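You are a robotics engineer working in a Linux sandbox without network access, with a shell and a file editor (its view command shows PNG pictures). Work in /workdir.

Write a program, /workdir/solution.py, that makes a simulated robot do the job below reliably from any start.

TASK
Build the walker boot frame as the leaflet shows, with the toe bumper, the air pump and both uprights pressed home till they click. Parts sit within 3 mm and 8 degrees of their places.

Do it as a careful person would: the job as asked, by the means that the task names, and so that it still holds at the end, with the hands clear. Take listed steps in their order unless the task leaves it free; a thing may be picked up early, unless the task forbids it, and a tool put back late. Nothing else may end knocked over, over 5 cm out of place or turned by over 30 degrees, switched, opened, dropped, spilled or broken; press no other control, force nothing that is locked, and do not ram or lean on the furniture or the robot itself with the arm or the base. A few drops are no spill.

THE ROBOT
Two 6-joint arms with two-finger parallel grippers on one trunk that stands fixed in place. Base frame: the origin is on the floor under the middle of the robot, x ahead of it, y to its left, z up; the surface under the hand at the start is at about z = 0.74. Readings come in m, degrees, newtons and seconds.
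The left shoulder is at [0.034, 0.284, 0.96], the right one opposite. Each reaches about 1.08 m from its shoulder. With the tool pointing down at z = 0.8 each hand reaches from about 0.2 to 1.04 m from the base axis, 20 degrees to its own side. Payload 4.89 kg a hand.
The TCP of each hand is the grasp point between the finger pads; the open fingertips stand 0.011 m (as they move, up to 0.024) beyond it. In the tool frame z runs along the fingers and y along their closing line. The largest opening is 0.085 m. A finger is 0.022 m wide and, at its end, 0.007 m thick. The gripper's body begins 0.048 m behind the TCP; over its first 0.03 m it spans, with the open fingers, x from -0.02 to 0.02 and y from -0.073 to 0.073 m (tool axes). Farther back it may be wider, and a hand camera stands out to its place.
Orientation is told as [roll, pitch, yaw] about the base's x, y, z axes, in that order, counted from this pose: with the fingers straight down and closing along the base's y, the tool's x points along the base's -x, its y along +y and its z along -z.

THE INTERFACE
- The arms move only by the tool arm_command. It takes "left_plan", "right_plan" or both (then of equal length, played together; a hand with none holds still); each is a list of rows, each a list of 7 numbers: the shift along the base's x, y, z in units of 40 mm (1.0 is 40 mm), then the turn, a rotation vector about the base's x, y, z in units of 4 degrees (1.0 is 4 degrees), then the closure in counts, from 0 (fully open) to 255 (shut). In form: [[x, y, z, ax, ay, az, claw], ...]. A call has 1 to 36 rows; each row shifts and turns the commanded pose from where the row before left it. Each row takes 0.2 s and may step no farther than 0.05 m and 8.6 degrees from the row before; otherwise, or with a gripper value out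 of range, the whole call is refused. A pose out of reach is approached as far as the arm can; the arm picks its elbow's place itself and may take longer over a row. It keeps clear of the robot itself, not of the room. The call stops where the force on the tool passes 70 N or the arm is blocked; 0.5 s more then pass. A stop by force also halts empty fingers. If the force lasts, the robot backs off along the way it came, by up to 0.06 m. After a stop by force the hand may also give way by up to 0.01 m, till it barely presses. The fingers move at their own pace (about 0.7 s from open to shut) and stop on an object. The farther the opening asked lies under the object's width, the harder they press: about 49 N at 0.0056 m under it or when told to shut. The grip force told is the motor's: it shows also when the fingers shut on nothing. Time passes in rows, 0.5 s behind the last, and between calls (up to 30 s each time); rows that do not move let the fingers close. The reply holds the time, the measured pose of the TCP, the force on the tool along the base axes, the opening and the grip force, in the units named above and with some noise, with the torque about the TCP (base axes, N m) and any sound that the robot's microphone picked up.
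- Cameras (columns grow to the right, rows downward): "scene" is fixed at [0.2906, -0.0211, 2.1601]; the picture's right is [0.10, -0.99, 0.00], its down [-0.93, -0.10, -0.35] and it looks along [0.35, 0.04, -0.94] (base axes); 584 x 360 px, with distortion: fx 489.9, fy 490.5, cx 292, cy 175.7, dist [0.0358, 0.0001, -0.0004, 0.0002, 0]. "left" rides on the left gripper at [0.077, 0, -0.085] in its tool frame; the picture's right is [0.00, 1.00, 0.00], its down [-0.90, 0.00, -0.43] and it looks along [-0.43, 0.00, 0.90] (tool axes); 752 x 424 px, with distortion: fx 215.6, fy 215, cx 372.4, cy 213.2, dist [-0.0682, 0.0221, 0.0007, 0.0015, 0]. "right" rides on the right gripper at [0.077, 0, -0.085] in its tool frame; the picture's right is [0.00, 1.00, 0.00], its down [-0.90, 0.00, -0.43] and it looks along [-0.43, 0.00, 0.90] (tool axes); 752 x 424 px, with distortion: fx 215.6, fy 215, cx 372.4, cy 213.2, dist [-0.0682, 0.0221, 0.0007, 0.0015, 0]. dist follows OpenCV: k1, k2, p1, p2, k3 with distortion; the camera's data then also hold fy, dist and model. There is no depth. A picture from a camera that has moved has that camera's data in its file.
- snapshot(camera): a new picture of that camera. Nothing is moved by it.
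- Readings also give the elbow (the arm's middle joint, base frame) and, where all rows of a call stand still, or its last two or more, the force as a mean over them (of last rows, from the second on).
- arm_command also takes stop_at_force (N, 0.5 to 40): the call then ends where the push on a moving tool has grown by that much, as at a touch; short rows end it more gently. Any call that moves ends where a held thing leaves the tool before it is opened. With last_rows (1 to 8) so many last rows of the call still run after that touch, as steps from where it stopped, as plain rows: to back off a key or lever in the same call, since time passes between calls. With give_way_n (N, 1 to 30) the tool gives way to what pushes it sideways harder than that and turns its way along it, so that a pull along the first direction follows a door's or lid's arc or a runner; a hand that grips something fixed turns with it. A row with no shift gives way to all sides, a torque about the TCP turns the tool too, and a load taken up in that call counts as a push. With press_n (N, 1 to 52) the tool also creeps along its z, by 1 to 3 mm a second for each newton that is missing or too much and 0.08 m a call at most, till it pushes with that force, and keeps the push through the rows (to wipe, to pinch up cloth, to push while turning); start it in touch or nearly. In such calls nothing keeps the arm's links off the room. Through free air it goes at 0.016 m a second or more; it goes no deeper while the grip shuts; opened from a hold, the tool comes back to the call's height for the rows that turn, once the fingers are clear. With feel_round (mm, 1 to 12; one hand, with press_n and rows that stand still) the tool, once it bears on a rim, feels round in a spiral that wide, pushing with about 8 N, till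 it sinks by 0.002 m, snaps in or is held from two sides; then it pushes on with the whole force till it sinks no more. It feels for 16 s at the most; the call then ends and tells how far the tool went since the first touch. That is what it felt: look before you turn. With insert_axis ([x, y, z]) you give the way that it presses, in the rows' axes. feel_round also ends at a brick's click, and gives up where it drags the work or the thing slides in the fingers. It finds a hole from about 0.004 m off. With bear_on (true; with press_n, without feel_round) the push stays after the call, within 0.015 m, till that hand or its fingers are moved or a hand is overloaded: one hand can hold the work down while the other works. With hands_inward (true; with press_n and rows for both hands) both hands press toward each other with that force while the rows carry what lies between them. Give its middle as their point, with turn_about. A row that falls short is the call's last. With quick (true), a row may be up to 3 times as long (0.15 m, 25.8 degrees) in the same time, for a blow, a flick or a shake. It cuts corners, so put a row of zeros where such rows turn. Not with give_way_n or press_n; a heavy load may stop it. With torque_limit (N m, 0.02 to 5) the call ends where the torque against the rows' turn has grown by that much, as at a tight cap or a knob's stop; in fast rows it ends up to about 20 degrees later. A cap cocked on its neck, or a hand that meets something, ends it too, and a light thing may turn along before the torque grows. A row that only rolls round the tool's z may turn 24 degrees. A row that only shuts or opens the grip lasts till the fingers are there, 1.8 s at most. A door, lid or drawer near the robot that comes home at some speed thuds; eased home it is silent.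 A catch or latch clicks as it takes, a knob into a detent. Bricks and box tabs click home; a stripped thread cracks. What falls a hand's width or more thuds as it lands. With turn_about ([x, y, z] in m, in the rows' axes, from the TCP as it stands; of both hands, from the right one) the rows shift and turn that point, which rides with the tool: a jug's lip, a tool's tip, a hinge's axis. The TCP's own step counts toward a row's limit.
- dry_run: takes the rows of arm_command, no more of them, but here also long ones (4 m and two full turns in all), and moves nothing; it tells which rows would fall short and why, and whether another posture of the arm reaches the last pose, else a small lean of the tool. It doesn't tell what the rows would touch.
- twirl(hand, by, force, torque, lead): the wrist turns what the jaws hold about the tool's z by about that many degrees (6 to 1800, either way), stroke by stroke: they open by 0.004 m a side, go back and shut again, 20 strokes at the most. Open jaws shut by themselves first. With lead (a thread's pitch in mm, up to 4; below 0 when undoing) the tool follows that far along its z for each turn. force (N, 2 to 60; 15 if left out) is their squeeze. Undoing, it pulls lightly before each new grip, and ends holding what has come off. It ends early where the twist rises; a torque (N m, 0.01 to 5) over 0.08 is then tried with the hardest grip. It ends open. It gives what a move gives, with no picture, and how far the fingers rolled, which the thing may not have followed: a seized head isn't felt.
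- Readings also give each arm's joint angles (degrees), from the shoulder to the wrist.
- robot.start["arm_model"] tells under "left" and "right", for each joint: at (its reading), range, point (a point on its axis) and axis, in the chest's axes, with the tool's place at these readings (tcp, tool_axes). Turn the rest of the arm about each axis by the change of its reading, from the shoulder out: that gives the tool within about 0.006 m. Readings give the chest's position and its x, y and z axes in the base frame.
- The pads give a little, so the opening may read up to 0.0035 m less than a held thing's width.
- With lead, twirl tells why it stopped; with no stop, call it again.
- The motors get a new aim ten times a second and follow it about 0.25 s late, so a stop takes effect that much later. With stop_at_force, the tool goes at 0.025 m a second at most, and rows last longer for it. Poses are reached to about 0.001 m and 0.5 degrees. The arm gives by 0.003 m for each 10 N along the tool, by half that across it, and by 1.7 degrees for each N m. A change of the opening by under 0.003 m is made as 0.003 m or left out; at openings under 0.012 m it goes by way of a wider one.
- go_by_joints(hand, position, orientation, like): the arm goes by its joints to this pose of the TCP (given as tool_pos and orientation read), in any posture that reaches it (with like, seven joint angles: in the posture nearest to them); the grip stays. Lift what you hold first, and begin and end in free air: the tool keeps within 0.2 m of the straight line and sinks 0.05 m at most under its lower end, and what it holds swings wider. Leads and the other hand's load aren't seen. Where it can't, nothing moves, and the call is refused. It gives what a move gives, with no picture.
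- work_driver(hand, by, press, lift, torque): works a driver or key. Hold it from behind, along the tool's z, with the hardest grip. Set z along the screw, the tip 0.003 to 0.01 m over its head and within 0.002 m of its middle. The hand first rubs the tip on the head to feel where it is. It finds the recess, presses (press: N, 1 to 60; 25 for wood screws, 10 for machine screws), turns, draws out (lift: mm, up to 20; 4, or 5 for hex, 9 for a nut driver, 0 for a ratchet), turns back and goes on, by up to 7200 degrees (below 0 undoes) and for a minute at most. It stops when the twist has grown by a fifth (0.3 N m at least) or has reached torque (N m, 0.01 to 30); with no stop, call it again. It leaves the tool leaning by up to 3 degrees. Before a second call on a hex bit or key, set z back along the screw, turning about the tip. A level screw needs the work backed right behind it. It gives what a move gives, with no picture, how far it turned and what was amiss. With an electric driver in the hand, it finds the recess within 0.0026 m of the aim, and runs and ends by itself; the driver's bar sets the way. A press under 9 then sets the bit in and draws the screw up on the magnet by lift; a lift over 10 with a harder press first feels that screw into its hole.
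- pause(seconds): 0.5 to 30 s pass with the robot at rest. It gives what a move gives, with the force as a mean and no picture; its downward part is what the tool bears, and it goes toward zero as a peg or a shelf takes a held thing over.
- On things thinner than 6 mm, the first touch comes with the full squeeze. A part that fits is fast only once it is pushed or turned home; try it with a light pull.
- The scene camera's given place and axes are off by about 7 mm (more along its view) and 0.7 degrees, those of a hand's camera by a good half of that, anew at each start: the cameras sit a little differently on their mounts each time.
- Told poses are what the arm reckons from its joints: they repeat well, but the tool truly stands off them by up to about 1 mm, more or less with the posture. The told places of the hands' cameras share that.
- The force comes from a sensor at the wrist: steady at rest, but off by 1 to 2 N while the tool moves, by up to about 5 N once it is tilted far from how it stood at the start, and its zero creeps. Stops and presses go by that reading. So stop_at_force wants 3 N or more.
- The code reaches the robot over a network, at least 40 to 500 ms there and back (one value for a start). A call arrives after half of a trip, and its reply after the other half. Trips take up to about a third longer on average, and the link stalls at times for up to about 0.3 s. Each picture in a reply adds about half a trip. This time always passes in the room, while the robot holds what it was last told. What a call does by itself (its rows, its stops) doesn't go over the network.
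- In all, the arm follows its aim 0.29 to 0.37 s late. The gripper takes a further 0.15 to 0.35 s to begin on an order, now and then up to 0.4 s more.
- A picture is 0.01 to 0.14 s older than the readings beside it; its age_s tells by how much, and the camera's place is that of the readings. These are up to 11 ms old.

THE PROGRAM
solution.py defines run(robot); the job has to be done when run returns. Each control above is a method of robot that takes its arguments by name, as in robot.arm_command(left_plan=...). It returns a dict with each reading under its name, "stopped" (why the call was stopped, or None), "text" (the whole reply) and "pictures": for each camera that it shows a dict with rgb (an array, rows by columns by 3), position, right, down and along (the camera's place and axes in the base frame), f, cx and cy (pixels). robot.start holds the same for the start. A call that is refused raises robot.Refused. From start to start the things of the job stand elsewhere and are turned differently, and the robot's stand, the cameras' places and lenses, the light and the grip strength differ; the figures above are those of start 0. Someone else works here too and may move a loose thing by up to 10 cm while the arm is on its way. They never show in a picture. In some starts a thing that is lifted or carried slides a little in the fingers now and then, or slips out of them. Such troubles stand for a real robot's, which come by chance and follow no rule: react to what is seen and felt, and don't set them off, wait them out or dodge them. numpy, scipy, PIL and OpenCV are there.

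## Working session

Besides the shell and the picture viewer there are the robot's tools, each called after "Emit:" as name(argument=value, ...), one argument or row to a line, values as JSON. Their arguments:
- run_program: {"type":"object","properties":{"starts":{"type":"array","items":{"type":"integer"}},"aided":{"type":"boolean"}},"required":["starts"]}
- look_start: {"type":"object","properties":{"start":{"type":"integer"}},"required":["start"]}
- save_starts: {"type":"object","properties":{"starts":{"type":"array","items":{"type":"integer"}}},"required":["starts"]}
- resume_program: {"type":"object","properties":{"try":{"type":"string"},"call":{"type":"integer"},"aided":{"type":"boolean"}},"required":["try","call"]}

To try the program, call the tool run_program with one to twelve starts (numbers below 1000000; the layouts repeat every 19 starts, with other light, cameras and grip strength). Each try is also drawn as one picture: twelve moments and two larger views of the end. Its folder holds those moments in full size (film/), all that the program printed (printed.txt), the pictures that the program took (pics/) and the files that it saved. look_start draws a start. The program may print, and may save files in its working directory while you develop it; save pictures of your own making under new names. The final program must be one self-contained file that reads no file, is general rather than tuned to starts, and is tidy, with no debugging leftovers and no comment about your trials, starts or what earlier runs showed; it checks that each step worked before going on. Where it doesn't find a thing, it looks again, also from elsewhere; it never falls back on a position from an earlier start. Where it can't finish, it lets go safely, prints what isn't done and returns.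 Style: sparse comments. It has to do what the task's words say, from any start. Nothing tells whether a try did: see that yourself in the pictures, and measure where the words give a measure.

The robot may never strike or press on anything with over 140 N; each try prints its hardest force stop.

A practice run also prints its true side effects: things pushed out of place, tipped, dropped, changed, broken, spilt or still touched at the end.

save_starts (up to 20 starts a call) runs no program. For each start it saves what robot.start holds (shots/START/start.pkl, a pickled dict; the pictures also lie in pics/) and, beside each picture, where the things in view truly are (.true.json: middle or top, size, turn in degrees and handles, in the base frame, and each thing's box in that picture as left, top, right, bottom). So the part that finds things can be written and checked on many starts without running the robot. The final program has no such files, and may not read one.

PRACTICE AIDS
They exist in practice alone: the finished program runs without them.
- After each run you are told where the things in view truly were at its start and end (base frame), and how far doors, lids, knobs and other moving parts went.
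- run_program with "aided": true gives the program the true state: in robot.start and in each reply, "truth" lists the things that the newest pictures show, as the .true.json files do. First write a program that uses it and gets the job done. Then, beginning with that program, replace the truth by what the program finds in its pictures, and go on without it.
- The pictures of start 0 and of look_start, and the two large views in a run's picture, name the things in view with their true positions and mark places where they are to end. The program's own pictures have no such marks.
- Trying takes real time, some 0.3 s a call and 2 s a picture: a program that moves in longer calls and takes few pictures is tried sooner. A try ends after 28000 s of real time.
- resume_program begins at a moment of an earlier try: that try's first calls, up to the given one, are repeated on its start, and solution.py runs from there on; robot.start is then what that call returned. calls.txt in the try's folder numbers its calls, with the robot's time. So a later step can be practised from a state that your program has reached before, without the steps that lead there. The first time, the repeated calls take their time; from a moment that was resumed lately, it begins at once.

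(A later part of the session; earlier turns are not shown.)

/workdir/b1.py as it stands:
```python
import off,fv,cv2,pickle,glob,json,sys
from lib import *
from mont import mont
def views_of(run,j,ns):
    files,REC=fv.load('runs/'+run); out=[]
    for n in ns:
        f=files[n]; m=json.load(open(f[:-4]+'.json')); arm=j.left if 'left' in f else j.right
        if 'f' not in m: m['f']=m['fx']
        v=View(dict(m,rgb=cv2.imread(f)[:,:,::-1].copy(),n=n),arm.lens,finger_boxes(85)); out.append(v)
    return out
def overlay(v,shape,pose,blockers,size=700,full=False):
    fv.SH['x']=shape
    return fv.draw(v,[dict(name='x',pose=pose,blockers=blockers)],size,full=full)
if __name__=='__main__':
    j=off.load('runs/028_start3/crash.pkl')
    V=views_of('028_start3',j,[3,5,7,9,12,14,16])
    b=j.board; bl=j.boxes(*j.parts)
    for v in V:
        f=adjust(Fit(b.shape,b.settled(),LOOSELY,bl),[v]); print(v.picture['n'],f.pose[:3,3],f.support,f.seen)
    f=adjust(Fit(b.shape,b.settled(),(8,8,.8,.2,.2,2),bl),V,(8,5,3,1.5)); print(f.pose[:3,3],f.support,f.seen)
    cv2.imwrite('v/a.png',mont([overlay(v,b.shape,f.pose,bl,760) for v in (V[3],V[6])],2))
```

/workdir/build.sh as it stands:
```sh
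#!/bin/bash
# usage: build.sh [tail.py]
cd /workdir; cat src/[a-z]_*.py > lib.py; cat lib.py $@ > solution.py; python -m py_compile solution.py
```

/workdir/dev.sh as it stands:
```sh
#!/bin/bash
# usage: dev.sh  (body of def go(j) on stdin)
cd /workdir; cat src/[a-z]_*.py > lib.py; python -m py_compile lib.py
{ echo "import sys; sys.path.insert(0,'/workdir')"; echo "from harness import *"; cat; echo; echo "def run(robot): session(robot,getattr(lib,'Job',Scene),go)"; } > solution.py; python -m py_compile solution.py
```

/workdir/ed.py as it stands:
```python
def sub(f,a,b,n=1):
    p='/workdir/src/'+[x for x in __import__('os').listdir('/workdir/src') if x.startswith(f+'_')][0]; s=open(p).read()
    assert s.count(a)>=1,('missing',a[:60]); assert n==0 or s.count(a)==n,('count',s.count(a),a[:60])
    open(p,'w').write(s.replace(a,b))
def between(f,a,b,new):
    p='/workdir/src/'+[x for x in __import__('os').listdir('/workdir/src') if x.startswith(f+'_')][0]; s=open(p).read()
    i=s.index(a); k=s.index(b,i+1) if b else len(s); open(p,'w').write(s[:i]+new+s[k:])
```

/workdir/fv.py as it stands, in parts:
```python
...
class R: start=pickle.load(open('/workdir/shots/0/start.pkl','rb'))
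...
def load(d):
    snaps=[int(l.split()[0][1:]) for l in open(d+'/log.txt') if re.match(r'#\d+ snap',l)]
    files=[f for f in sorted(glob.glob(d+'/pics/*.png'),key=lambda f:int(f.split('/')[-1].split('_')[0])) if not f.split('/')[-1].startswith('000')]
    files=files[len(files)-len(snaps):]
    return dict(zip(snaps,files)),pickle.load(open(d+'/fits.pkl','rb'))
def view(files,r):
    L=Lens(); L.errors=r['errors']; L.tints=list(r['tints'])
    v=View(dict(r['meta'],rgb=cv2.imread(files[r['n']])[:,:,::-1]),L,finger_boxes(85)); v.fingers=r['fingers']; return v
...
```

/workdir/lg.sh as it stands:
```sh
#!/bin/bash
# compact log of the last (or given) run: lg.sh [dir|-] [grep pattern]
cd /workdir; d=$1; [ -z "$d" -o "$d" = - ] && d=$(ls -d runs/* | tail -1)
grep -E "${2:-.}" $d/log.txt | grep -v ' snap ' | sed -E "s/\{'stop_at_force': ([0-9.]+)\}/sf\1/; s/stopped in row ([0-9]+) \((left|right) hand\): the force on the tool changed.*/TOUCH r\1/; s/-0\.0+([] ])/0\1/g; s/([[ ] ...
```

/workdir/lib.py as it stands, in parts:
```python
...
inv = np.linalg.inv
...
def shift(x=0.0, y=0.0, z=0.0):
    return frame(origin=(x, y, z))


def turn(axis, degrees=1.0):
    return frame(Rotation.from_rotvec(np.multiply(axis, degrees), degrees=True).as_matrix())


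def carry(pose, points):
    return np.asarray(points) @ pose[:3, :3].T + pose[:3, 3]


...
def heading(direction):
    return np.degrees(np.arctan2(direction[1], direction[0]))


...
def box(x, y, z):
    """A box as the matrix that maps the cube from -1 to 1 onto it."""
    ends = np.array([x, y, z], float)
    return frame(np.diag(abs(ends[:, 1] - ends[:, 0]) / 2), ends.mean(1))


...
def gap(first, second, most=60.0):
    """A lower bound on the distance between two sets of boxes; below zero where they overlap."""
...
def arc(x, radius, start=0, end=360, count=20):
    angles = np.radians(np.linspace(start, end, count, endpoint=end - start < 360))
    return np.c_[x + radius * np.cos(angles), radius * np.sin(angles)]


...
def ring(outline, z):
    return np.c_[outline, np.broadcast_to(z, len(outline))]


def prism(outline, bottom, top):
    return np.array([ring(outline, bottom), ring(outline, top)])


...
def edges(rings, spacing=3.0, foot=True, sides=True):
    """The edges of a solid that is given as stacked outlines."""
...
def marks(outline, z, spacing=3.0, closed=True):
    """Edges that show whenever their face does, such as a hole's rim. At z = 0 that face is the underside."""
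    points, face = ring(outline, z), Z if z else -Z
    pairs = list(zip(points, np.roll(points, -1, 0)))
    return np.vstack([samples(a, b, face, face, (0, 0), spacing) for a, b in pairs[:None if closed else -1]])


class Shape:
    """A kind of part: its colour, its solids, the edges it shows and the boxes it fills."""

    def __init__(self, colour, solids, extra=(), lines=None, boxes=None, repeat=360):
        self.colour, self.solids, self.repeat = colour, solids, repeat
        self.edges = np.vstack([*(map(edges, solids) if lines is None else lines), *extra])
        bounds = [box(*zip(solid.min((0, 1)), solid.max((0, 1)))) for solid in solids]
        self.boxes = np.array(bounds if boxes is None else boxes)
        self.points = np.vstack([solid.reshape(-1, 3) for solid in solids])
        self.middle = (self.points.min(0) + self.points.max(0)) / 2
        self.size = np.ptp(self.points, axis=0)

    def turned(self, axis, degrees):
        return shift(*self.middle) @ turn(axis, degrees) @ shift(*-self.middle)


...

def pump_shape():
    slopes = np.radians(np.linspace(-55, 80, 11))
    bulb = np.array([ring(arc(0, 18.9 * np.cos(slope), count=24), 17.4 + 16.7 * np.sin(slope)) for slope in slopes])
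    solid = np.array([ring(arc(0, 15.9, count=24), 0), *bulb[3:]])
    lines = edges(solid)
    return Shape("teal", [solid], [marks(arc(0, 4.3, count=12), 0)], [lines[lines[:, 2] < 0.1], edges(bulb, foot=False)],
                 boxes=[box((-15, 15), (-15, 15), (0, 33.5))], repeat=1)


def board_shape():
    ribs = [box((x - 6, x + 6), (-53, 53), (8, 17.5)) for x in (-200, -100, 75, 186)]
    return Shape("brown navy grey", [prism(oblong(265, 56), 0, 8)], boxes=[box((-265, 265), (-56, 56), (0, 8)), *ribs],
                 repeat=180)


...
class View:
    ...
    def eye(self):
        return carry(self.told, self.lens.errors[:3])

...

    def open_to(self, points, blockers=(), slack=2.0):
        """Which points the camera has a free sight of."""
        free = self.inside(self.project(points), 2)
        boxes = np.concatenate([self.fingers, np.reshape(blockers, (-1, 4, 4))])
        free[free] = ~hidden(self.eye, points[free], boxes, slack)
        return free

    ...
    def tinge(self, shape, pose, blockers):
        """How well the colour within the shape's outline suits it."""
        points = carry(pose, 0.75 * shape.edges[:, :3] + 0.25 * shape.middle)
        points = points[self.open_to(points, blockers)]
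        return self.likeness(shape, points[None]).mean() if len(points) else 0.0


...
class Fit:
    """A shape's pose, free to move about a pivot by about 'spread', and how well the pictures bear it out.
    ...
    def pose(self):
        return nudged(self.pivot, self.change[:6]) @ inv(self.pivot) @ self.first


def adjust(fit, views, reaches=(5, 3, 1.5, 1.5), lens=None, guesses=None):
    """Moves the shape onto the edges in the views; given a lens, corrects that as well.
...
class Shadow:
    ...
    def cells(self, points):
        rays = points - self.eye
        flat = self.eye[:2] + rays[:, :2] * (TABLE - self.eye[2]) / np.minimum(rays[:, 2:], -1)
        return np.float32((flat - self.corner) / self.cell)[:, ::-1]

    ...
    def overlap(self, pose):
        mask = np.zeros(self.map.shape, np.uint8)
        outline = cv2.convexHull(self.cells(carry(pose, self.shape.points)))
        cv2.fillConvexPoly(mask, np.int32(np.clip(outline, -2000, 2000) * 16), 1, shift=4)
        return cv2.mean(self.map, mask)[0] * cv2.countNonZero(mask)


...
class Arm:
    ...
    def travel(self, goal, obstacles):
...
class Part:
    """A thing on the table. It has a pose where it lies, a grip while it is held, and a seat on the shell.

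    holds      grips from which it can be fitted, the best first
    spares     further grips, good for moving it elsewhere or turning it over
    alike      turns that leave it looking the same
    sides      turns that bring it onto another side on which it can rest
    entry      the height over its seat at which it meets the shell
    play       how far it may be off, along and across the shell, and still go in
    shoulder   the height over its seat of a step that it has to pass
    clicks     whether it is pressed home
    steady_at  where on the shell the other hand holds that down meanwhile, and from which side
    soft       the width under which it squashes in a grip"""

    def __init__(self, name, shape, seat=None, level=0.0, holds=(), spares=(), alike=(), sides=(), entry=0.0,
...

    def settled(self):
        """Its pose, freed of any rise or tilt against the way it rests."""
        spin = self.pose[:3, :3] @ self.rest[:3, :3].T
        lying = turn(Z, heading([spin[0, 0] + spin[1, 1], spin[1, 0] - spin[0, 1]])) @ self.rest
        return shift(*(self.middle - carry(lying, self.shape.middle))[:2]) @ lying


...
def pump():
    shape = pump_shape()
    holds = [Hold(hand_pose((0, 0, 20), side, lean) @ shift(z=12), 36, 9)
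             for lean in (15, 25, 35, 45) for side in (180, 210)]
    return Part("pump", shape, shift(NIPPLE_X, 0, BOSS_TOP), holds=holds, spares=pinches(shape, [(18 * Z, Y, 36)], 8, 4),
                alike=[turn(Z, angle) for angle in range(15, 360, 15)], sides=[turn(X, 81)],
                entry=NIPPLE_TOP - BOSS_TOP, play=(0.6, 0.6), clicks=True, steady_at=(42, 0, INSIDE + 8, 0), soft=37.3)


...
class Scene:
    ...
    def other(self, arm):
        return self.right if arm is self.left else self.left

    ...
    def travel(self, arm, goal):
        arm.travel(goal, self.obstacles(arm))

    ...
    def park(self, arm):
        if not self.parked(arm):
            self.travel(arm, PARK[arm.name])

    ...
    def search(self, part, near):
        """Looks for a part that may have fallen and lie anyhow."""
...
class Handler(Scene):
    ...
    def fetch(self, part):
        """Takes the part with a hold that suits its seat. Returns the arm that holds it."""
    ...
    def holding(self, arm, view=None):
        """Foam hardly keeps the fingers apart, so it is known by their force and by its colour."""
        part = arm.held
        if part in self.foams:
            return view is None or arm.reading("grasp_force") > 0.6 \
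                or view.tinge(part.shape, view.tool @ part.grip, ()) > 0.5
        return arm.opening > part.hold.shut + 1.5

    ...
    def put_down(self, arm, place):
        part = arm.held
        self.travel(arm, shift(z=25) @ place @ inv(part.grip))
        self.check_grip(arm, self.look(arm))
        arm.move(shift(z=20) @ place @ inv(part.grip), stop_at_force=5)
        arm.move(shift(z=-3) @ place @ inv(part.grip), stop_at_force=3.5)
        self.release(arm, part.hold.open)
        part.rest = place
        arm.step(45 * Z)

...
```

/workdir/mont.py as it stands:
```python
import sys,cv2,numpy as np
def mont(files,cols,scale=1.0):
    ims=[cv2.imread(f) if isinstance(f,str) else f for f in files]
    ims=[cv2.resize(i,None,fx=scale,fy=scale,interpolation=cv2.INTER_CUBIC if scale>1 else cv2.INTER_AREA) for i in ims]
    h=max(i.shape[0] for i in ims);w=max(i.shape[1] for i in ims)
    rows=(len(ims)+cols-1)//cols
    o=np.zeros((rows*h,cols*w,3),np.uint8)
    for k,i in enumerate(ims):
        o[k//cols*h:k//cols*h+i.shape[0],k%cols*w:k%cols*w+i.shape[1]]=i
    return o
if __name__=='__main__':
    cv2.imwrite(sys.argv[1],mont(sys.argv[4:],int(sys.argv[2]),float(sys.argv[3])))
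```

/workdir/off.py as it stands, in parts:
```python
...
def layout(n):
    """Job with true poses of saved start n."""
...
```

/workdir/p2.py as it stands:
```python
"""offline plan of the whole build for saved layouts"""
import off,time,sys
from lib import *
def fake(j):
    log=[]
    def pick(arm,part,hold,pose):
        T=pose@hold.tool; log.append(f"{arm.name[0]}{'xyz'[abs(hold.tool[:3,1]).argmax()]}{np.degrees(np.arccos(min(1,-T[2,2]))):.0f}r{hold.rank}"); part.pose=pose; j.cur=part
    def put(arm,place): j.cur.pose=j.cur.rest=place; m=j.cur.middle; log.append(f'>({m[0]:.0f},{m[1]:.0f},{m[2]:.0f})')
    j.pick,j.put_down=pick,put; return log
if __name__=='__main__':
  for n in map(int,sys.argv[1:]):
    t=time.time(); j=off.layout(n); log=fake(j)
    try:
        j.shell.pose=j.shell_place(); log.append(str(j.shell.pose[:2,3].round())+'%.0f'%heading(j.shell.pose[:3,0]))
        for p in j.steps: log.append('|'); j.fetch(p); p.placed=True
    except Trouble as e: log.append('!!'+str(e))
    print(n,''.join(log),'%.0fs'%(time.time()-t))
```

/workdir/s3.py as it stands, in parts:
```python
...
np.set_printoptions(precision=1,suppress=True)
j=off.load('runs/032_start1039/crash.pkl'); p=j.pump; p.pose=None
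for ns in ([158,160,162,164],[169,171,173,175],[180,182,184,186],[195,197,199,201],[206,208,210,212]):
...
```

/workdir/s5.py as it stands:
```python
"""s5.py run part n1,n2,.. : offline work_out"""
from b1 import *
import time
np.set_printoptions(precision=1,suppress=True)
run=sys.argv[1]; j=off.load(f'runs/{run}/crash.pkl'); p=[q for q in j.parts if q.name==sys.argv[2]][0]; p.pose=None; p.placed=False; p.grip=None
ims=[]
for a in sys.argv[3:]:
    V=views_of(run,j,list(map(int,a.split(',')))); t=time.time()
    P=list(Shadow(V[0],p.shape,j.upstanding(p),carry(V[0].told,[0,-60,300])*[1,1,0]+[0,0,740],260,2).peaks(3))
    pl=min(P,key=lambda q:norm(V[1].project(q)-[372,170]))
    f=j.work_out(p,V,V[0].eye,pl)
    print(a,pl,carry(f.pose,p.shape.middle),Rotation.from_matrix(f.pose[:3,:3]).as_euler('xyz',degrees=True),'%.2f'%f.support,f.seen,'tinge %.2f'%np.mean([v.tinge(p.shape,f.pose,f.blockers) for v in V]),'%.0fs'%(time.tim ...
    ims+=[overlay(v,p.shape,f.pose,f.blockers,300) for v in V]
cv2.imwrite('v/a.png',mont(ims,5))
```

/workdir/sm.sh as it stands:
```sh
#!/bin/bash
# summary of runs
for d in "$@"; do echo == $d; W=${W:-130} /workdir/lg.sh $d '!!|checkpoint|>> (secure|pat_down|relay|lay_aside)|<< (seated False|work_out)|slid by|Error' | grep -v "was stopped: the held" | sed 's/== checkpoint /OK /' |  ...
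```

Emit:
resume_program(
  try="032_start1009",
  call=162,
  aided=true,
)

```text
start 1009: the program ran to its end; ended at 362 s after 68 calls; force stops 0; side effects: none; picture: runs/034_start1009/film.png
truly, at the start (base frame, m): boot shell middle [0.888, 0.07, 0.787], turned -85.0 degrees; foam insole middle [0.719, -0.108, 0.762], turned -91.0 degrees; green heel wedge middle [0.804, 0.437, 0.744], turned -89.0 degrees; yellow heel wedge middle [1.026, 0.404, 0.744], turned -54.0 degrees; red heel wedge middle [0.681, 0.468, 0.744], turned -101.0 degrees; wide strap guide middle [0.712, -0.363, 0.754], turned -82.0 degrees; narrow strap guide middle [0.828, -0.346, 0.754], turned -85.0 degrees; upright tip middle [0.985, -0.232, 0.752], turned -55.0 degrees; wide strap guide middle [0.773, -0.295, 0.754], turned -95.0 degrees; narrow strap guide middle [0.898, -0.355, 0.754], turned -96.0 degrees; upright tip middle [0.988, -0.314, 0.752], turned -103.0 degrees; toe bumper middle [0.887, -0.138, 0.758], turned -84.0 degrees; air pump middle [0.958, 0.3, 0.757], turned -100.0 degrees; boot upright middle [0.685, 0.173, 0.761], turned -1.0 degrees; boot upright middle [0.761, 0.172, 0.761], turned -1.0 degrees; boot parts board middle [0.721, 0.025, 0.749], turned -91.0 degrees
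truly, at the end (base frame, m): boot shell middle [0.896, 0.079, 0.787], turned -78.0 degrees; foam insole middle [0.897, 0.073, 0.776], turned -78.0 degrees; green heel wedge middle [0.887, 0.122, 0.784], turned -78.0 degrees; yellow heel wedge middle [0.885, 0.135, 0.793], turned -78.0 degrees; red heel wedge middle [0.881, 0.149, 0.802], turned -78.0 degrees; wide strap guide middle [0.712, -0.363, 0.754], turned -82.0 degrees; narrow strap guide middle [0.828, -0.346, 0.754], turned -85.0 degrees; upright tip middle [0.985, -0.232, 0.752], turned -55.0 degrees; wide strap guide middle [0.773, -0.295, 0.754], turned -95.0 degrees; narrow strap guide middle [0.898, -0.355, 0.754], turned -96.0 degrees; upright tip middle [0.988, -0.314, 0.752], turned -103.0 degrees; toe bumper middle [0.887, -0.138, 0.758], turned -84.0 degrees; air pump middle [0.867, 0.222, 0.828], turned -166.0 degrees; boot upright middle [0.685, 0.173, 0.761], turned -1.0 degrees; boot upright middle [0.761, 0.172, 0.761], turned -1.0 degrees; boot parts board middle [0.721, 0.025, 0.749], turned -91.0 degrees
STOPPED the pump could not be put in its place
missing ['pump', 'bumper', 'far upright', 'near upright', 'far wide guide', 'near wide guide', 'far narrow guide', 'near narrow guide', 'far tip', 'near tip']
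```

```bash
cd /workdir; ./sm.sh -
```

```text
== -
!! DROP at [891.1 244.7 840.9][-0.7 3.0 -57.7]
<< seated False
<< work_out [943.9 309.6 741.5][0 0.0 -114.6] sup0.57 n254
 slid by [6.3 -1.3 -0.3 0.2 -29.7 -0.2]
!! Trouble: the pump sits badly in the fingers.
>> lay_aside left
!! Trouble: the left arm finds no free way.
>> lay_aside left
!! Trouble: the left arm finds no free way.
>> lay_aside left
!! Trouble: the left arm finds no free way.
>> lay_aside left
!! Trouble: the left arm finds no free way.
>> lay_aside left
!! Trouble: the left arm finds no free way.
!! STOPPED the pump could not be put in its place
>> lay_aside left
```

```bash
cd /workdir; W=165 ./lg.sh - | grep -v refresh | sed -n '8,100p' | grep -vE "^>> (recover|lay_aside)|no free way" | head -75
```

```text
#168 t271.7 L n3 [0 0.0 0] c171 -> [954.7 299.4 770.6] F[1.3 -1.0 2.9] w33.7 g20.3 
#169 t272.6 L n1 [0 0.0 25.0] c171 -> [954.4 299.4 794.9] F[0.3 -0.8 0.2] w33.7 g19.4 
 truth held air pump in tool [1.0 -0.9 13.9] mine [0.8 0 14.1] yaw-100.0 tilt0
 fit[grip] pump v[170] sup0.79 n55 tinge0.97 d[0.04 -0.06 0.51 0.01 1.04 0.06 0] [957.0 299.6 763.8][0.1 0.8 -1.3]
#171 t275.8 L n11 [-63.5 -53.8 77.3][-1 3 -57] c171 -> [890.8 245.9 872.1] F[0.2 -0.5 0.2] w33.7 g20.2 
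!! DROP at [891.1 244.7 840.9][-0.7 3.0 -57.7]
#172 t277.5 L n3 [0 0.0 0] c75 -> [890.8 245.9 872.4] F[0.5 -1.0 0.3] w60.5 g0.1 
#173 t279.4 L n3 [0 0.0 0] c171 -> [890.8 245.9 872.4] F[0.5 -0.7 0.1] w28.4 g0.0 
!! Trouble: the left arm was stopped: the held thing left the tool.
#174 t280.3 L n1 [0 0.0 30.0] c171 -> [890.9 245.7 902.1] F[0.8 -1.1 0.4] w28.1 g0.1 
 truth MOVED air pump [957 299 781]-100/0 -> [944 308 758]171/108
#176 t282.1 L n3 [0 0.0 0] c93 -> [891.0 245.6 902.4] F[0.7 -1.1 0.6] w54.4 g0.0 
>> check_shell 
#177 t284.4 L n8 [-28.1 -166.4 40.9][4 2 58] c75 -> [862.7 79.5 943.3] F[0.7 -0.4 0.2] w60.5 g0.1 
 fit[refit] shell v[178] sup0.87 n457 tinge0.21 d[0.46 -0.33 -0.78 -0.20 0.09 0 0] [895.4 78.8 739.2][-0.1 -0.2 -78.6]
>> retrieve pump
#179 t286.8 L n4 [7.7 143.4 -23.5][0 -5 -0] c75 -> [870.7 222.8 919.5] F[0.3 -0.4 0.2] w60.5 g0.0 
#181 t289.4 L n9 [-15.9 19.9 -2.4][-11 -14 -59] c75 -> [855.0 242.3 917.8] F[2.1 -1.9 1.1] w60.5 g0.0 
#183 t291.5 L n6 [12.1 -50.1 -2.4][30 9 -29] c75 -> [866.9 192.3 915.3] F[0.6 -0.9 0.2] w60.5 g0.0 
#185 t293.4 L n5 [0 -45.5 -28.5][30 1 -0] c75 -> [866.8 147.5 887.3] F[-1.6 -0.3 -0.8] w60.5 g0.1 
>> seated pump 
 fit[seated] pump v[180, 182, 184, 186] sup0.27 n199 tinge-1.00 d[-0.36 0.26 -1.17 -0.01 0.69 0.04 0] [866.0 223.3 797.6][-0.8 -0.1 -78.6]
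<< seated False
>> search pump 
#187 t296.9 L n13 [28.9 97.0 59.4][-28 -23 87] c75 -> [895.0 243.8 945.8] F[0.2 -1.1 -0.2] w60.5 g0.2 
#189 t299.7 L n4 [49.9 56.7 -79.1][0 -15 -0] c75 -> [945.3 300.3 866.8] F[0.1 -0.8 0.8] w60.5 g0.2 
#191 t302.5 L n9 [-15.5 -19.9 -3.0][11 -13 59] c75 -> [929.6 280.8 863.4] F[0.1 0 -0.9] w60.5 g0.1 
#193 t304.5 L n6 [11.8 50.2 -1.6][-29 8 29] c75 -> [941.6 330.8 861.9] F[-0.2 -1.1 -0.1] w60.5 g0.0 
#195 t306.4 L n5 [-0.1 45.6 -28.0][-30 0 0] c75 -> [942.2 376.8 833.8] F[0.9 -1.4 0.4] w60.5 g0.0 
>> work_out pump 
 fit[work_out] pump v[188, 190, 192, 194, 196] sup0.57 n254 tinge-0.27 d[-0.18 -0.16 0.43 0 0 -0.01 0] [943.9 309.6 741.5][0 0.0 -114.6]
<< work_out [943.9 309.6 741.5][0 0.0 -114.6] sup0.57 n254
>> fit_part pump
>> pick left pump [-2.9 0 30.8][180.0 15.0 180.0] 
#197 t314.2 L n26 [2.7 -65.3 -11.4][11 -70 -175] c93 -> [944.7 311.3 822.6] F[0.4 -1.1 0.2] w54.4 g0.1 
 fit[refit] pump v[198] sup0.52 n50 tinge-0.79 d[0.14 0.92 1.32 0.02 -0.01 -1.11 0] [944.0 310.6 742.8][0 0.0 -100.8]
#199 t316.6 L n1 [0.3 1.6 -38.1][-0 0 -1] c93 sf5 -> [944.9 312.8 784.1] F[0.6 -1.5 0.9] w54.0 g0.0 
 fit[refit] pump v[198, 200] sup0.48 n104 tinge-0.99 d[-0.21 -0.84 1.01 0.01 0 0.26 0] [943.8 309.7 742.5][0 0.0 -100.5]
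#201 t317.8 L n1 [-0.1 -0.4 -10.9] c93 sf5 -> [944.3 312.3 773.4] F[-0.2 -1.4 0.6] w54.0 g0.1 
#202 t320.2 L n3 [0 0.0 0] c171 -> [944.5 312.8 773.8] F[0.4 -1.5 3.4] w33.7 g20.1 
#203 t321.1 L n1 [0 0.0 25.0] c171 -> [944.2 312.6 797.9] F[0.3 -1.3 0.4] w33.7 g19.8 
 truth held air pump in tool [0.4 0.1 16.3] mine [1.0 0 14.1] yaw171.0 tilt109
 fit[grip] pump v[204] sup0.50 n55 tinge-1.00 d[-0.47 -0.13 0.93 0.01 -0.39 0.02 -0.02] [942.8 309.6 766.7][0 -0.3 -100.6]
#205 t322.8 L n4 [-77.5 -86.6 76.1][0 0 22] c171 -> [866.6 225.9 874.6] F[0.6 -1.8 0.3] w33.7 g19.7 
>> steady left pump
#206 t327.5 R n20 [341.3 509.5 -169.7][12 -17 71] c255 -> [899.9 30.9 831.0] F[-0.2 -0.9 0.5] w0.0 g34.7 
#207 t329.6 R n1 [0.2 -0.2 -31.3] c255 sf4 -> [899.6 30.4 805.6] F[-0.4 -0.5 0.9] w0.0 g34.1 TOUCH 
#208 t330.4 R n1 [0.2 0.9 -4.9] c255 -> [900.2 30.5 804.4] F[-3.1 -2.8 6.6] w0.0 g32.6 
#209 t331.4 R n1 [-0.5 -0.1 -2.3] c255 -> [900.1 30.5 804.0] F[-0.1 -2.5 8.7] w0.0 g32.7 
>> aim left pump
#210 t332.3 L n1 [0.1 -0.1 -0.6] c171 sf8 -> [866.4 226.1 873.6] F[1.0 -1.1 0.8] w33.7 g20.1 other[-1 -2 9]
 truth held air pump in tool [-0.4 0.4 16.6] mine [0.6 -0.1 15.0] yaw-167.0 tilt109
 fit[grip] pump v[211] sup0.43 n48 tinge-0.99 d[-0.33 -1.25 -0.29 0.16 -0.03 -0.20 0.01] [865.2 222.3 842.3][-0.6 -0.3 -78.3]
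 fit[SLID] pump v[211] sup0.78 n42 tinge-0.99 d[2.98 -0.09 -1.88 0.01 -29.64 -0.01 -0.01] [865.8 219.0 843.4][-0.8 -29.9 -78.0]
 slid by [6.3 -1.3 -0.3 0.2 -29.7 -0.2]
!! Trouble: the pump sits badly in the fingers.
#212 t333.4 L n1 [0 0.0 30.0] c171 -> [866.2 226.0 903.8] F[0.8 -1.1 0.1] w33.7 g20.2 other[-0 -2 8]
#213 t334.3 R n1 [0 0.0 30.0] c255 -> [900.5 31.6 828.4] F[-0.7 -0.9 0.2] w0.0 g34.4 
 truth held air pump in tool [-0.2 -0.3 15.6] mine [5.3 -1.5 14.6] yaw-167.0 tilt109
>> put_down left 
#215 t335.9 L n1 [0 0.0 30.0] c171 -> [866.9 226.1 933.5] F[0.8 -0.5 0.8] w33.7 g20.8 
#216 t336.8 R n1 [0 0.0 30.0] c255 -> [900.3 31.3 858.2] F[-0.3 -0.9 0.2] w0.0 g34.6 
 truth held air pump in tool [-0.3 0.8 16.4] mine [5.3 -1.5 14.6] yaw-167.0 tilt109
>> put_down left 
#218 t338.4 L n1 [0 0.0 30.0] c171 -> [867.0 226.2 963.1] F[0.9 -1.3 0.3] w33.7 g19.6 
#219 t339.3 R n1 [0 0.0 30.0] c255 -> [900.0 31.1 888.5] F[-0.7 -0.8 0.1] w0.0 g34.5 
 truth held air pump in tool [-0.5 0.5 16.4] mine [5.3 -1.5 14.6] yaw-167.0 tilt109
>> put_down left 
#221 t341.0 L n1 [0 0.0 30.0] c171 -> [867.1 226.1 994.0] F[0.5 -1.1 0.6] w33.7 g20.2 
#222 t341.9 R n1 [0 0.0 30.0] c255 -> [899.9 31.7 918.2] F[-0.1 -0.6 0.6] w0.0 g34.1 
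 truth held air pump in tool [-0.3 0.7 16.5] mine [5.3 -1.5 14.6] yaw-167.0 tilt109
>> put_down left 
#224 t343.8 L n1 [0 0.0 30.0] c171 -> [867.4 226.1 1023.4] F[0.8 -1.5 0.1] w33.7 g19.9 
#225 t344.7 R n1 [0 0.0 30.0] c255 -> [899.9 31.5 948.1] F[-0.6 -1.0 0.2] w0.0 g34.5 
 truth held air pump in tool [-0.4 0.2 16.6] mine [5.3 -1.5 14.6] yaw-167.0 tilt109
```

```bash
cd /workdir; python fv.py 034 260 5 188:pump 190 192 194 196 198:raw 200:raw 204:raw 211:pump:raw 170:raw
```

```text
(no output)
```

View /workdir/v/a.png

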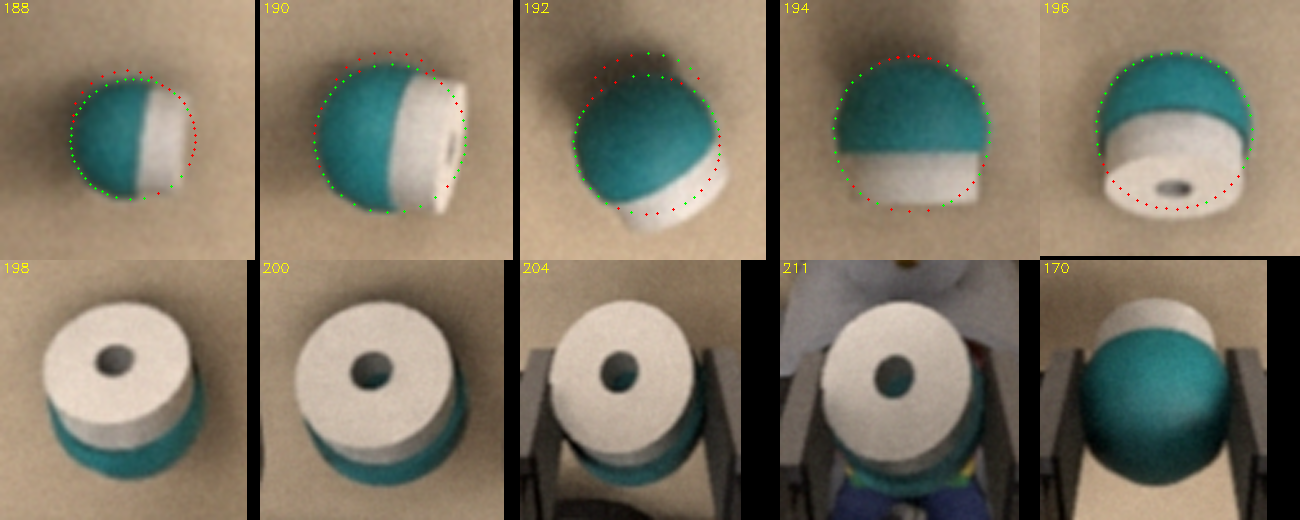

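```bash
cd /workdir; cat > s4.py <<'E'
from b1 import *
import lib,itertools
np.set_printoptions(precision=1,suppress=True)
def shape(r=18.9,h=18.9,z=14.7,rb=16,hb=12):
    slopes=np.linspace(np.arcsin((hb-z)/h),1.4,9)
    dome=np.array([ring(arc(0,r*np.cos(s),count=24),z+h*np.sin(s)) for s in slopes])
    base=prism(arc(0,rb,count=24),0,hb); lines=edges(base)
    boxes=[box((-13,13),(-13,13),(0,30))]+[turn(Z,a)@box((-17.6,17.6),(-7,7),(12,21)) for a in(0,45,90,135)]
    return Shape('teal',[dome,base],[marks(arc(0,4.3,count=12),0)],[edges(dome),lines[lines[:,2]<hb-.1]],boxes=boxes,repeat=1)
j=off.load('runs/032_start1039/crash.pkl'); p=j.pump; p.pose=None; bl=j.boxes(j.board)
S=[(views_of('032_start1039',j,ns),shift(1014,160.5,739.3),bl,0) for ns in ([158,160,162,164],[180,182,184,186])]
import fv
for d in ('runs/032_start1009','runs/032_start1030','runs/029_start1012'):
    files,REC=fv.load(d); R=[r for r in REC if r['name']=='pump' and r['caller']=='refit'][-2:]
    P=R[0]['rigid'].copy(); P[2,3]=739.4; S.append(([fv.view(files,r) for r in R],P,R[0]['blockers'],0))
files,REC=fv.load('runs/034_start1009'); V=[fv.view(files,[r for r in REC if r['n']==n][-1]) for n in(188,190,192,194,196,198,200)]
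sh=shape(); b=np.empty((0,4,4))
f=max((adjust(Fit(sh,shift(944,309,758)@turn(Z,a)@turn(Y,105)@shift(0,0,-16),(3,3,3,6,6,6),b),V) for a in range(0,360,20)),key=lambda f:f.support)
print(f.pose,f.support); S+=[(V,f.pose,b,1)]*3
def score(sh,show=False):
    t=[]
    for V,P,b,free in S:
        l=adjust(Fit(sh,P,(2,2,2,4,4,4) if free else (2,2,.2,.05,.05,2),b),V); t.append(l.support)
        if show: print('  sup %.2f n%d z%.1f'%(l.support,l.seen,l.pose[2,3]))
    return np.mean(t),l
x=np.array([18.9,18.9,14.7,16,12]); best=score(shape(*x))[0]; print(best)
for st in(.8,.8,.4,.4,.2,.2):
    for d in np.vstack([np.eye(5),-np.eye(5),[[0,1,-1,0,0],[0,-1,1,0,0]]]):
        s=score(shape(*(x+st*d)))[0]
        if s>best: best,x=s,x+st*d
print(x,best); sh=shape(*x); l=score(sh,1)[1]
l2=adjust(Fit(sh,S[2][1],(2,2,.2,.05,.05,2),S[2][2]),S[2][0])
cv2.imwrite('v/a.png',mont([overlay(v,sh,l.pose,b,260) for v in V]+[overlay(v,sh,l2.pose,b,260) for v in S[2][0]],5))
E
time python s4.py
```

```text
[[ -0.    1.   -0.  944. ]
 [  0.3  -0.   -1.  324.6]
 [ -1.   -0.   -0.3 763.6]
 [  0.    0.    0.    1. ]] 0.77047604
0.77021325
[18.9 16.9 16.3 16.4 10.6] 0.84983724
  sup 0.90 n135 z739.8
  sup 0.90 n137 z739.9
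  sup 0.89 n99 z739.4
  sup 0.83 n100 z739.4
  sup 0.86 n101 z739.5
  sup 0.81 n434 z763.1
  sup 0.81 n434 z763.1
  sup 0.81 n434 z763.1
real	0m24.263s
user	0m24.243s
sys	0m0.171s
```

View /workdir/v/a.png

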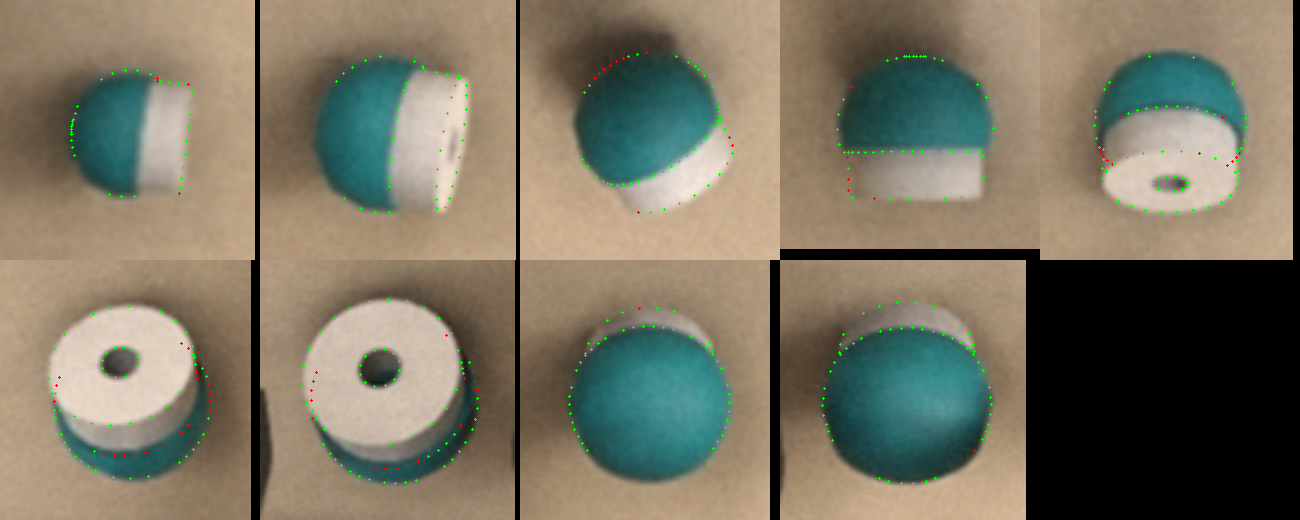

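```bash
cd /workdir; python - <<'E'
from ed import *
between('b','def pump_shape','def board_shape','''def pump_shape():
    slopes = np.radians(np.linspace(-19, 80, 9))
    bulb = np.array([ring(arc(0, 18.9 * np.cos(slope), count=24), 16.3 + 17 * np.sin(slope)) for slope in slopes])
    base = prism(arc(0, 16.2, count=24), 0, 10.8)
    foot = edges(base)
    boxes = [box((-11, 11), (-11, 11), (0, 26)), box((-5, 5), (-5, 5), (0, 32))]
    boxes += [turn(Z, angle) @ box((-17, 17), (-7, 7), (11, 21)) for angle in (0, 45, 90, 135)]
    return Shape("teal", [bulb, base], [marks(arc(0, 4.3, count=12), 0)], [edges(bulb), foot[foot[:, 2] < 10]], boxes, 1)


''')
sub('b','''    """A kind of part: its colour, its solids, the edges it shows and the boxes it fills."""
''','''    """A kind of part: its solids, the colour of the first, the edges it shows and the boxes it fills."""
''')
sub('b','''        self.size = np.ptp(self.points, axis=0)
''','''        self.size = np.ptp(self.points, axis=0)
        outline = edges(solids[0])[:, :3]
        self.core = 0.75 * outline + 0.25 * (outline.min(0) + outline.max(0)) / 2
''')
sub('c','points = carry(pose, 0.75 * shape.edges[:, :3] + 0.25 * shape.middle)','points = carry(pose, shape.core)')
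sub('c','self.cells(carry(pose, self.shape.points))','self.cells(carry(pose, self.shape.solids[0].reshape(-1, 3)))')
sub('g','''        part = arm.held
        self.travel(arm, shift(z=25) @ place @ inv(part.grip))''','''        part = arm.held
        self.park(self.other(arm))
        self.travel(arm, shift(z=25) @ place @ inv(part.grip))''')
sub('e','sides=[turn(X, 81)]','sides=[turn(X, 106)]')
E
./build.sh; python s5.py 034_start1009 pump 188,190,192,194,196; python s5.py 032_start1039 pump 158,160,162,164 180,182,184,186
cat > p3.py <<'E'
"""p3.py part-regex trials: offline planning from fallen poses"""
import off,time,sys,re,collections
from p2 import fake
from lib import *
rng=np.random.default_rng(1); N=int(sys.argv[2]); V='v' in sys.argv[3:]; INSIDE_='in' in sys.argv[3:]
RESTS={'pump':{'up':np.eye(4),'side':turn(X,108)},'bumper':{'up':np.eye(4),'back':turn(Y,-90),'top':turn(X,180)},'far upright':{'flat':np.eye(4)},
 'green wedge':{'up':np.eye(4)},'red wedge':{'up':np.eye(4)}}
for k in('far wide guide','near narrow guide','far tip'): RESTS[k]={'up':np.eye(4),'side':turn(X,90),'end':turn(Y,90)}
RESTS['far tip']['down']=turn(X,180)
for name,R in RESTS.items():
    if not re.search(sys.argv[1],name): continue
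    for rn,rot in R.items():
        ok=0; bad=[]; t=time.time()
        for i in range(N):
            j=off.layout(int(rng.integers(19))); j.shell.pose=shift(895,80,740)@turn(Z,-78); log=fake(j)
            p=[q for q in j.steps if q.name==name][0]
            for q in j.steps[:j.steps.index(p)]: q.placed=True
            lo,hi={'pump':((760,170),(1030,380)),'bumper':((790,-250),(990,-20)),'green wedge':((700,200),(980,500)),'red wedge':((660,200),(900,500))}.get(name,((660,-260),(1000,260)))
            while 1:
                at=rng.uniform(lo,hi); z=740
                if INSIDE_: at=carry(j.shell.pose,(rng.uniform(-110,110),rng.uniform(-25,25),0))[:2]
                P=turn(Z,rng.uniform(0,360))@rot@shift(*-p.shape.middle); P=shift(*at,z-carry(P,p.shape.points)[:,2].min())@P
                for dz in ((40,49,58,67) if INSIDE_ else (0,8)):
                    Q=shift(z=dz+.2)@P
                    if gap(Q@p.shape.boxes,j.boxes(p))>0: break
                else: continue
                break
            p.pose=p.rest=Q
            try: j.fetch(p); ok+=1; V and print('  ',at.round(),''.join(log))
            except Trouble as e: bad.append('(%.0f,%.0f,%.0f)'%(*at,heading(Q[:3,0]))+str(len(log)//2))
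        print(name,rn,f'{ok}/{N}',' '.join(bad[:9]),'%.0fs each'%((time.time()-t)/N),flush=True)
E
python p3.py 'pump|bumper|upright|wedge' 16 > /tmp/a.txt 2>&1 & python p3.py 'guide|tip' 16 > /tmp/b.txt 2>&1; wait; cat /tmp/a.txt /tmp/b.txt
```

```text
188,190,192,194,196 [951.  306.3 740. ] [944.  308.7 758.1] [108.4   1.6   0.2] 0.80 335 tinge 0.76 2s
158,160,162,164 [1031.8  160.5  740. ] [1014.   160.4  757. ] [   0.     0.  -111.2] 0.92 187 tinge 0.92 1s
180,182,184,186 [1030.   159.9  740. ] [1014.2  160.5  757.1] [   0.     0.  -166.5] 0.90 182 tinge 0.91 1s
pump up 15/16 (905,239,-76)0 1s each
pump side 5/16 (1020,202,174)0 (874,294,9)0 (938,222,-83)0 (817,345,23)0 (804,249,114)0 (947,208,143)0 (831,258,38)0 (931,250,-99)0 (1029,221,92)0 12s each
bumper up 16/16  1s each
bumper back 0/16 (827,-95,-155)0 (822,-31,56)0 (819,-85,99)0 (809,-112,94)0 (833,-155,167)1 (967,-177,8)0 (802,-229,-13)0 (941,-172,48)1 (806,-37,-136)0 5s each
bumper top 0/16 (844,-117,-70)0 (843,-185,-63)0 (815,-65,-61)0 (826,-106,71)0 (889,-130,172)0 (923,-213,159)2 (916,-162,-117)0 (831,-169,-164)0 (957,-168,-20)0 4s each
far upright flat 11/16 (962,211,-35)0 (929,259,171)0 (977,-176,-64)1 (982,158,103)0 (985,-216,113)1 3s each
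green wedge up 16/16  1s each
red wedge up 16/16  1s each
far wide guide up 16/16  1s each
far wide guide side 15/16 (996,134,130)0 3s each
far wide guide end 15/16 (961,-95,8)0 2s each
near narrow guide up 15/16 (987,76,100)0 1s each
near narrow guide side 14/16 (972,185,80)0 (988,137,-105)0 4s each
near narrow guide end 13/16 (981,242,-3)0 (941,226,-35)0 (994,121,-61)0 3s each
far tip up 14/16 (953,219,-23)0 (993,-69,91)0 2s each
far tip side 14/16 (956,192,166)0 (971,245,-104)0 3s each
far tip end 13/16 (988,-54,76)0 (982,91,22)0 (945,245,-58)0 4s each
far tip down 11/16 (892,-150,-146)0 (992,167,-62)0 (987,-55,-89)0 (837,219,-79)0 (960,-86,167)0 7s each
```

```bash
cd /workdir; python - <<'E'
from ed import *
sub('e','sides=[turn(X, 106)]','sides=[turn(Y, 24), turn(Y, 107)]')
sub('e','''    sides      turns that bring it onto another side on which it can rest''','''    sides      turns with which it can also be put down''')
sub('e','''    def settled(self):''','''    def lay(self, pose):
        """Notes how it rests when it is let go at this pose. From a small tilt it rights itself."""
        drop = carry(pose, self.shape.points)[:, 2].min() - self.shape.points[:, 2].min()
        self.rest = pose if pose[2, 2] < 0.8 else shift(z=drop)
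        self.pose = self.settled()

    def settled(self):''')
sub('g','        part.rest = place\n','        part.lay(place)\n')
E
sed -i 's/j.cur.pose=j.cur.rest=place;/j.cur.pose=place; j.cur.lay(place);/' p2.py; ./build.sh; python p3.py pump 16 v | tail -18; python p3.py 'guide|tip' 6 in
```

```text
   [991. 351.] ly15r0
   [934. 321.] ly15r0
pump up 15/16 (905,239,-76)0 2s each
   [818. 304.] ly12r0>(702,43,767)ly62r0
   [1020.  202.] ly23r2>(709,5,767)ly62r0
   [874. 294.] ly18r0>(719,7,767)ly62r0
   [942. 363.] ly18r0>(738,4,767)ly62r0
   [817. 345.] ly18r0>(738,4,767)ly62r0
   [804. 249.] ly18r0>(712,46,767)ly62r0
   [947. 208.] ly23r2>(723,15,767)ly62r0
   [831. 258.] ly18r0>(714,16,767)ly62r0
   [931. 250.] ly15r0>(730,27,767)ly62r0
   [876. 352.] ly63r0
   [979. 242.] ly63r0
   [1029.  221.] ly30r0>(738,4,767)ly62r0
   [940. 266.] ly63r0
   [987. 323.] ly18r0>(717,4,767)ly62r0
pump side 14/16 (938,222,-83)0 (948,197,135)0 7s each
far wide guide up 5/6 (884,122,48)0 2s each
far wide guide side 5/6 (896,98,9)0 5s each
far wide guide end 4/6 (872,93,-132)0 (910,99,-132)0 7s each
near narrow guide up 2/6 (897,135,-109)0 (899,99,164)0 (886,109,132)0 (876,125,113)0 6s each
near narrow guide side 2/6 (912,107,72)0 (896,112,137)0 (918,86,103)0 (901,112,10)0 7s each
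near narrow guide end 3/6 (863,129,-13)0 (902,75,12)0 (901,158,56)0 6s each
far tip up 4/6 (901,97,56)0 (878,140,167)0 3s each
far tip side 2/6 (871,93,-26)0 (876,163,33)0 (908,-18,-88)0 (914,-21,-59)0 6s each
far tip end 4/6 (878,57,19)0 (901,130,-91)0 4s each
far tip down 1/6 (895,75,-165)0 (905,132,-175)0 (895,108,179)0 (877,152,158)0 (926,-18,-60)0 6s each
```

```bash
cd /workdir; python - <<'E'
from ed import *
sub('e','sides=[turn(Y, 24), turn(Y, 107)]','sides=[turn(Y, 107)]')
sub('e','''    sides      turns with which it can also be put down''','''    sides      turns that bring it onto another side on which it can rest''')
between('e','    def lay(self','    def settled','')
sub('g','        part.lay(place)\n','        part.rest = place\n')
E
sed -i 's/j.cur.pose=place; j.cur.lay(place);/j.cur.pose=j.cur.rest=place;/' p2.py; ./build.sh; python p3.py pump 16; { cat drop.txt; echo "SEED=0; LAST='near upright'; WHICH=lambda p: True"; } | ./dev.sh
```

```text
pump up 15/16 (905,239,-76)0 1s each
pump side 14/16 (938,222,-83)0 (948,197,135)0 4s each
```

Emit:
resume_program(
  try="032_start1009",
  call=162,
  aided=true,
)

```text
start 1009: the program ran to its end; ended at 615 s after 235 calls; force stops 0; side effects: none; picture: runs/035_start1009/film.png
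truly, at the start (base frame, m): boot shell middle [0.888, 0.07, 0.787], turned -85.0 degrees; foam insole middle [0.719, -0.108, 0.762], turned -91.0 degrees; green heel wedge middle [0.804, 0.437, 0.744], turned -89.0 degrees; yellow heel wedge middle [1.026, 0.404, 0.744], turned -54.0 degrees; red heel wedge middle [0.681, 0.468, 0.744], turned -101.0 degrees; wide strap guide middle [0.712, -0.363, 0.754], turned -82.0 degrees; narrow strap guide middle [0.828, -0.346, 0.754], turned -85.0 degrees; upright tip middle [0.985, -0.232, 0.752], turned -55.0 degrees; wide strap guide middle [0.773, -0.295, 0.754], turned -95.0 degrees; narrow strap guide middle [0.898, -0.355, 0.754], turned -96.0 degrees; upright tip middle [0.988, -0.314, 0.752], turned -103.0 degrees; toe bumper middle [0.887, -0.138, 0.758], turned -84.0 degrees; air pump middle [0.958, 0.3, 0.757], turned -100.0 degrees; boot upright middle [0.685, 0.173, 0.761], turned -1.0 degrees; boot upright middle [0.761, 0.172, 0.761], turned -1.0 degrees; boot parts board middle [0.721, 0.025, 0.749], turned -91.0 degrees
truly, at the end (base frame, m): boot shell middle [0.896, 0.08, 0.787], turned -78.0 degrees; foam insole middle [0.897, 0.073, 0.776], turned -78.0 degrees; green heel wedge middle [0.887, 0.122, 0.784], turned -78.0 degrees; yellow heel wedge middle [0.884, 0.135, 0.793], turned -78.0 degrees; red heel wedge middle [0.881, 0.149, 0.802], turned -78.0 degrees; wide strap guide middle [0.712, -0.363, 0.754], turned -82.0 degrees; narrow strap guide middle [0.828, -0.346, 0.754], turned -85.0 degrees; upright tip middle [0.985, -0.232, 0.752], turned -55.0 degrees; wide strap guide middle [0.773, -0.295, 0.754], turned -95.0 degrees; narrow strap guide middle [0.898, -0.355, 0.754], turned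 -96.0 degrees; upright tip middle [0.988, -0.314, 0.752], turned -103.0 degrees; toe bumper middle [0.926, -0.065, 0.79], turned -78.0 degrees; air pump middle [0.866, 0.223, 0.817], turned -69.0 degrees; boot upright middle [0.718, 0.182, 0.761], turned -6.0 degrees; boot upright middle [0.761, 0.172, 0.761], turned -1.0 degrees
/workdir/harness.py:87: UserWarning: Gimbal lock detected. Setting third angle to zero since it is not possible to uniquely determine all angles.
  t=time.process_time(); tag=' '.join(x.name if hasattr(x,'name') else pp(x.tool) if isinstance(x,Hold) else '' for x in a)
STOPPED the far upright could not be put in its place
missing ['far upright', 'near upright', 'far wide guide', 'near wide guide', 'far narrow guide', 'near narrow guide', 'far tip', 'near tip']
```

```bash
cd /workdir; ./sm.sh -
```

```text
== -
!! DROP at [891.0 243.8 842.0][-0.7 2.6 -57.8]
<< seated False
<< work_out [935.9 324.8 763.4][122.5 -52.6 -46.9] sup0.70 n339
>> relay pump 
!! Trouble: the pump is not where it was.
<< work_out [935.7 334.4 755.8][-58.7 -73.6 131.6] sup0.87 n353
>> relay pump 
OK pump call 267
OK bumper call 304
!! DROP at [694.2 69.8 980.5][-8.1 -8.2 81.6]
<< work_out [705.8 75.3 760.4][1.9 -0.3 84.1] sup0.80 n952
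>> relay far upright 
>> relay near upright 
!! Trouble: there is no way to take the far upright.
<< work_out [706.3 75.4 760.8][0 0 83.9] sup0.86 n850
>> relay far upright 
>> relay near upright 
!! Trouble: there is no way to take the far upright.
<< work_out [706.1 75.5 760.9][0 0.1 83.9] sup0.81 n938
>> relay far upright 
>> relay near upright 
!! Trouble: there is no way to take the far upright.
<< work_out [706.1 75.5 760.6][0 0 83.9] sup0.87 n849
>> relay far upright 
>> relay near upright 
!! Trouble: there is no way to take the far upright.
<< work_out [706.1 75.5 760.8][0 0.1 83.9] sup0.88 n852
>> relay far upright 
>> relay near upright 
!! Trouble: there is no way to take the far upright.
<< work_out [706.2 75.5 760.8][0 0.1 83.9] sup0.77 n940
>> relay far upright 
>> relay near upright 
!! Trouble: there is no way to take the far upright.
!! STOPPED the far upright could not be put in its place
```

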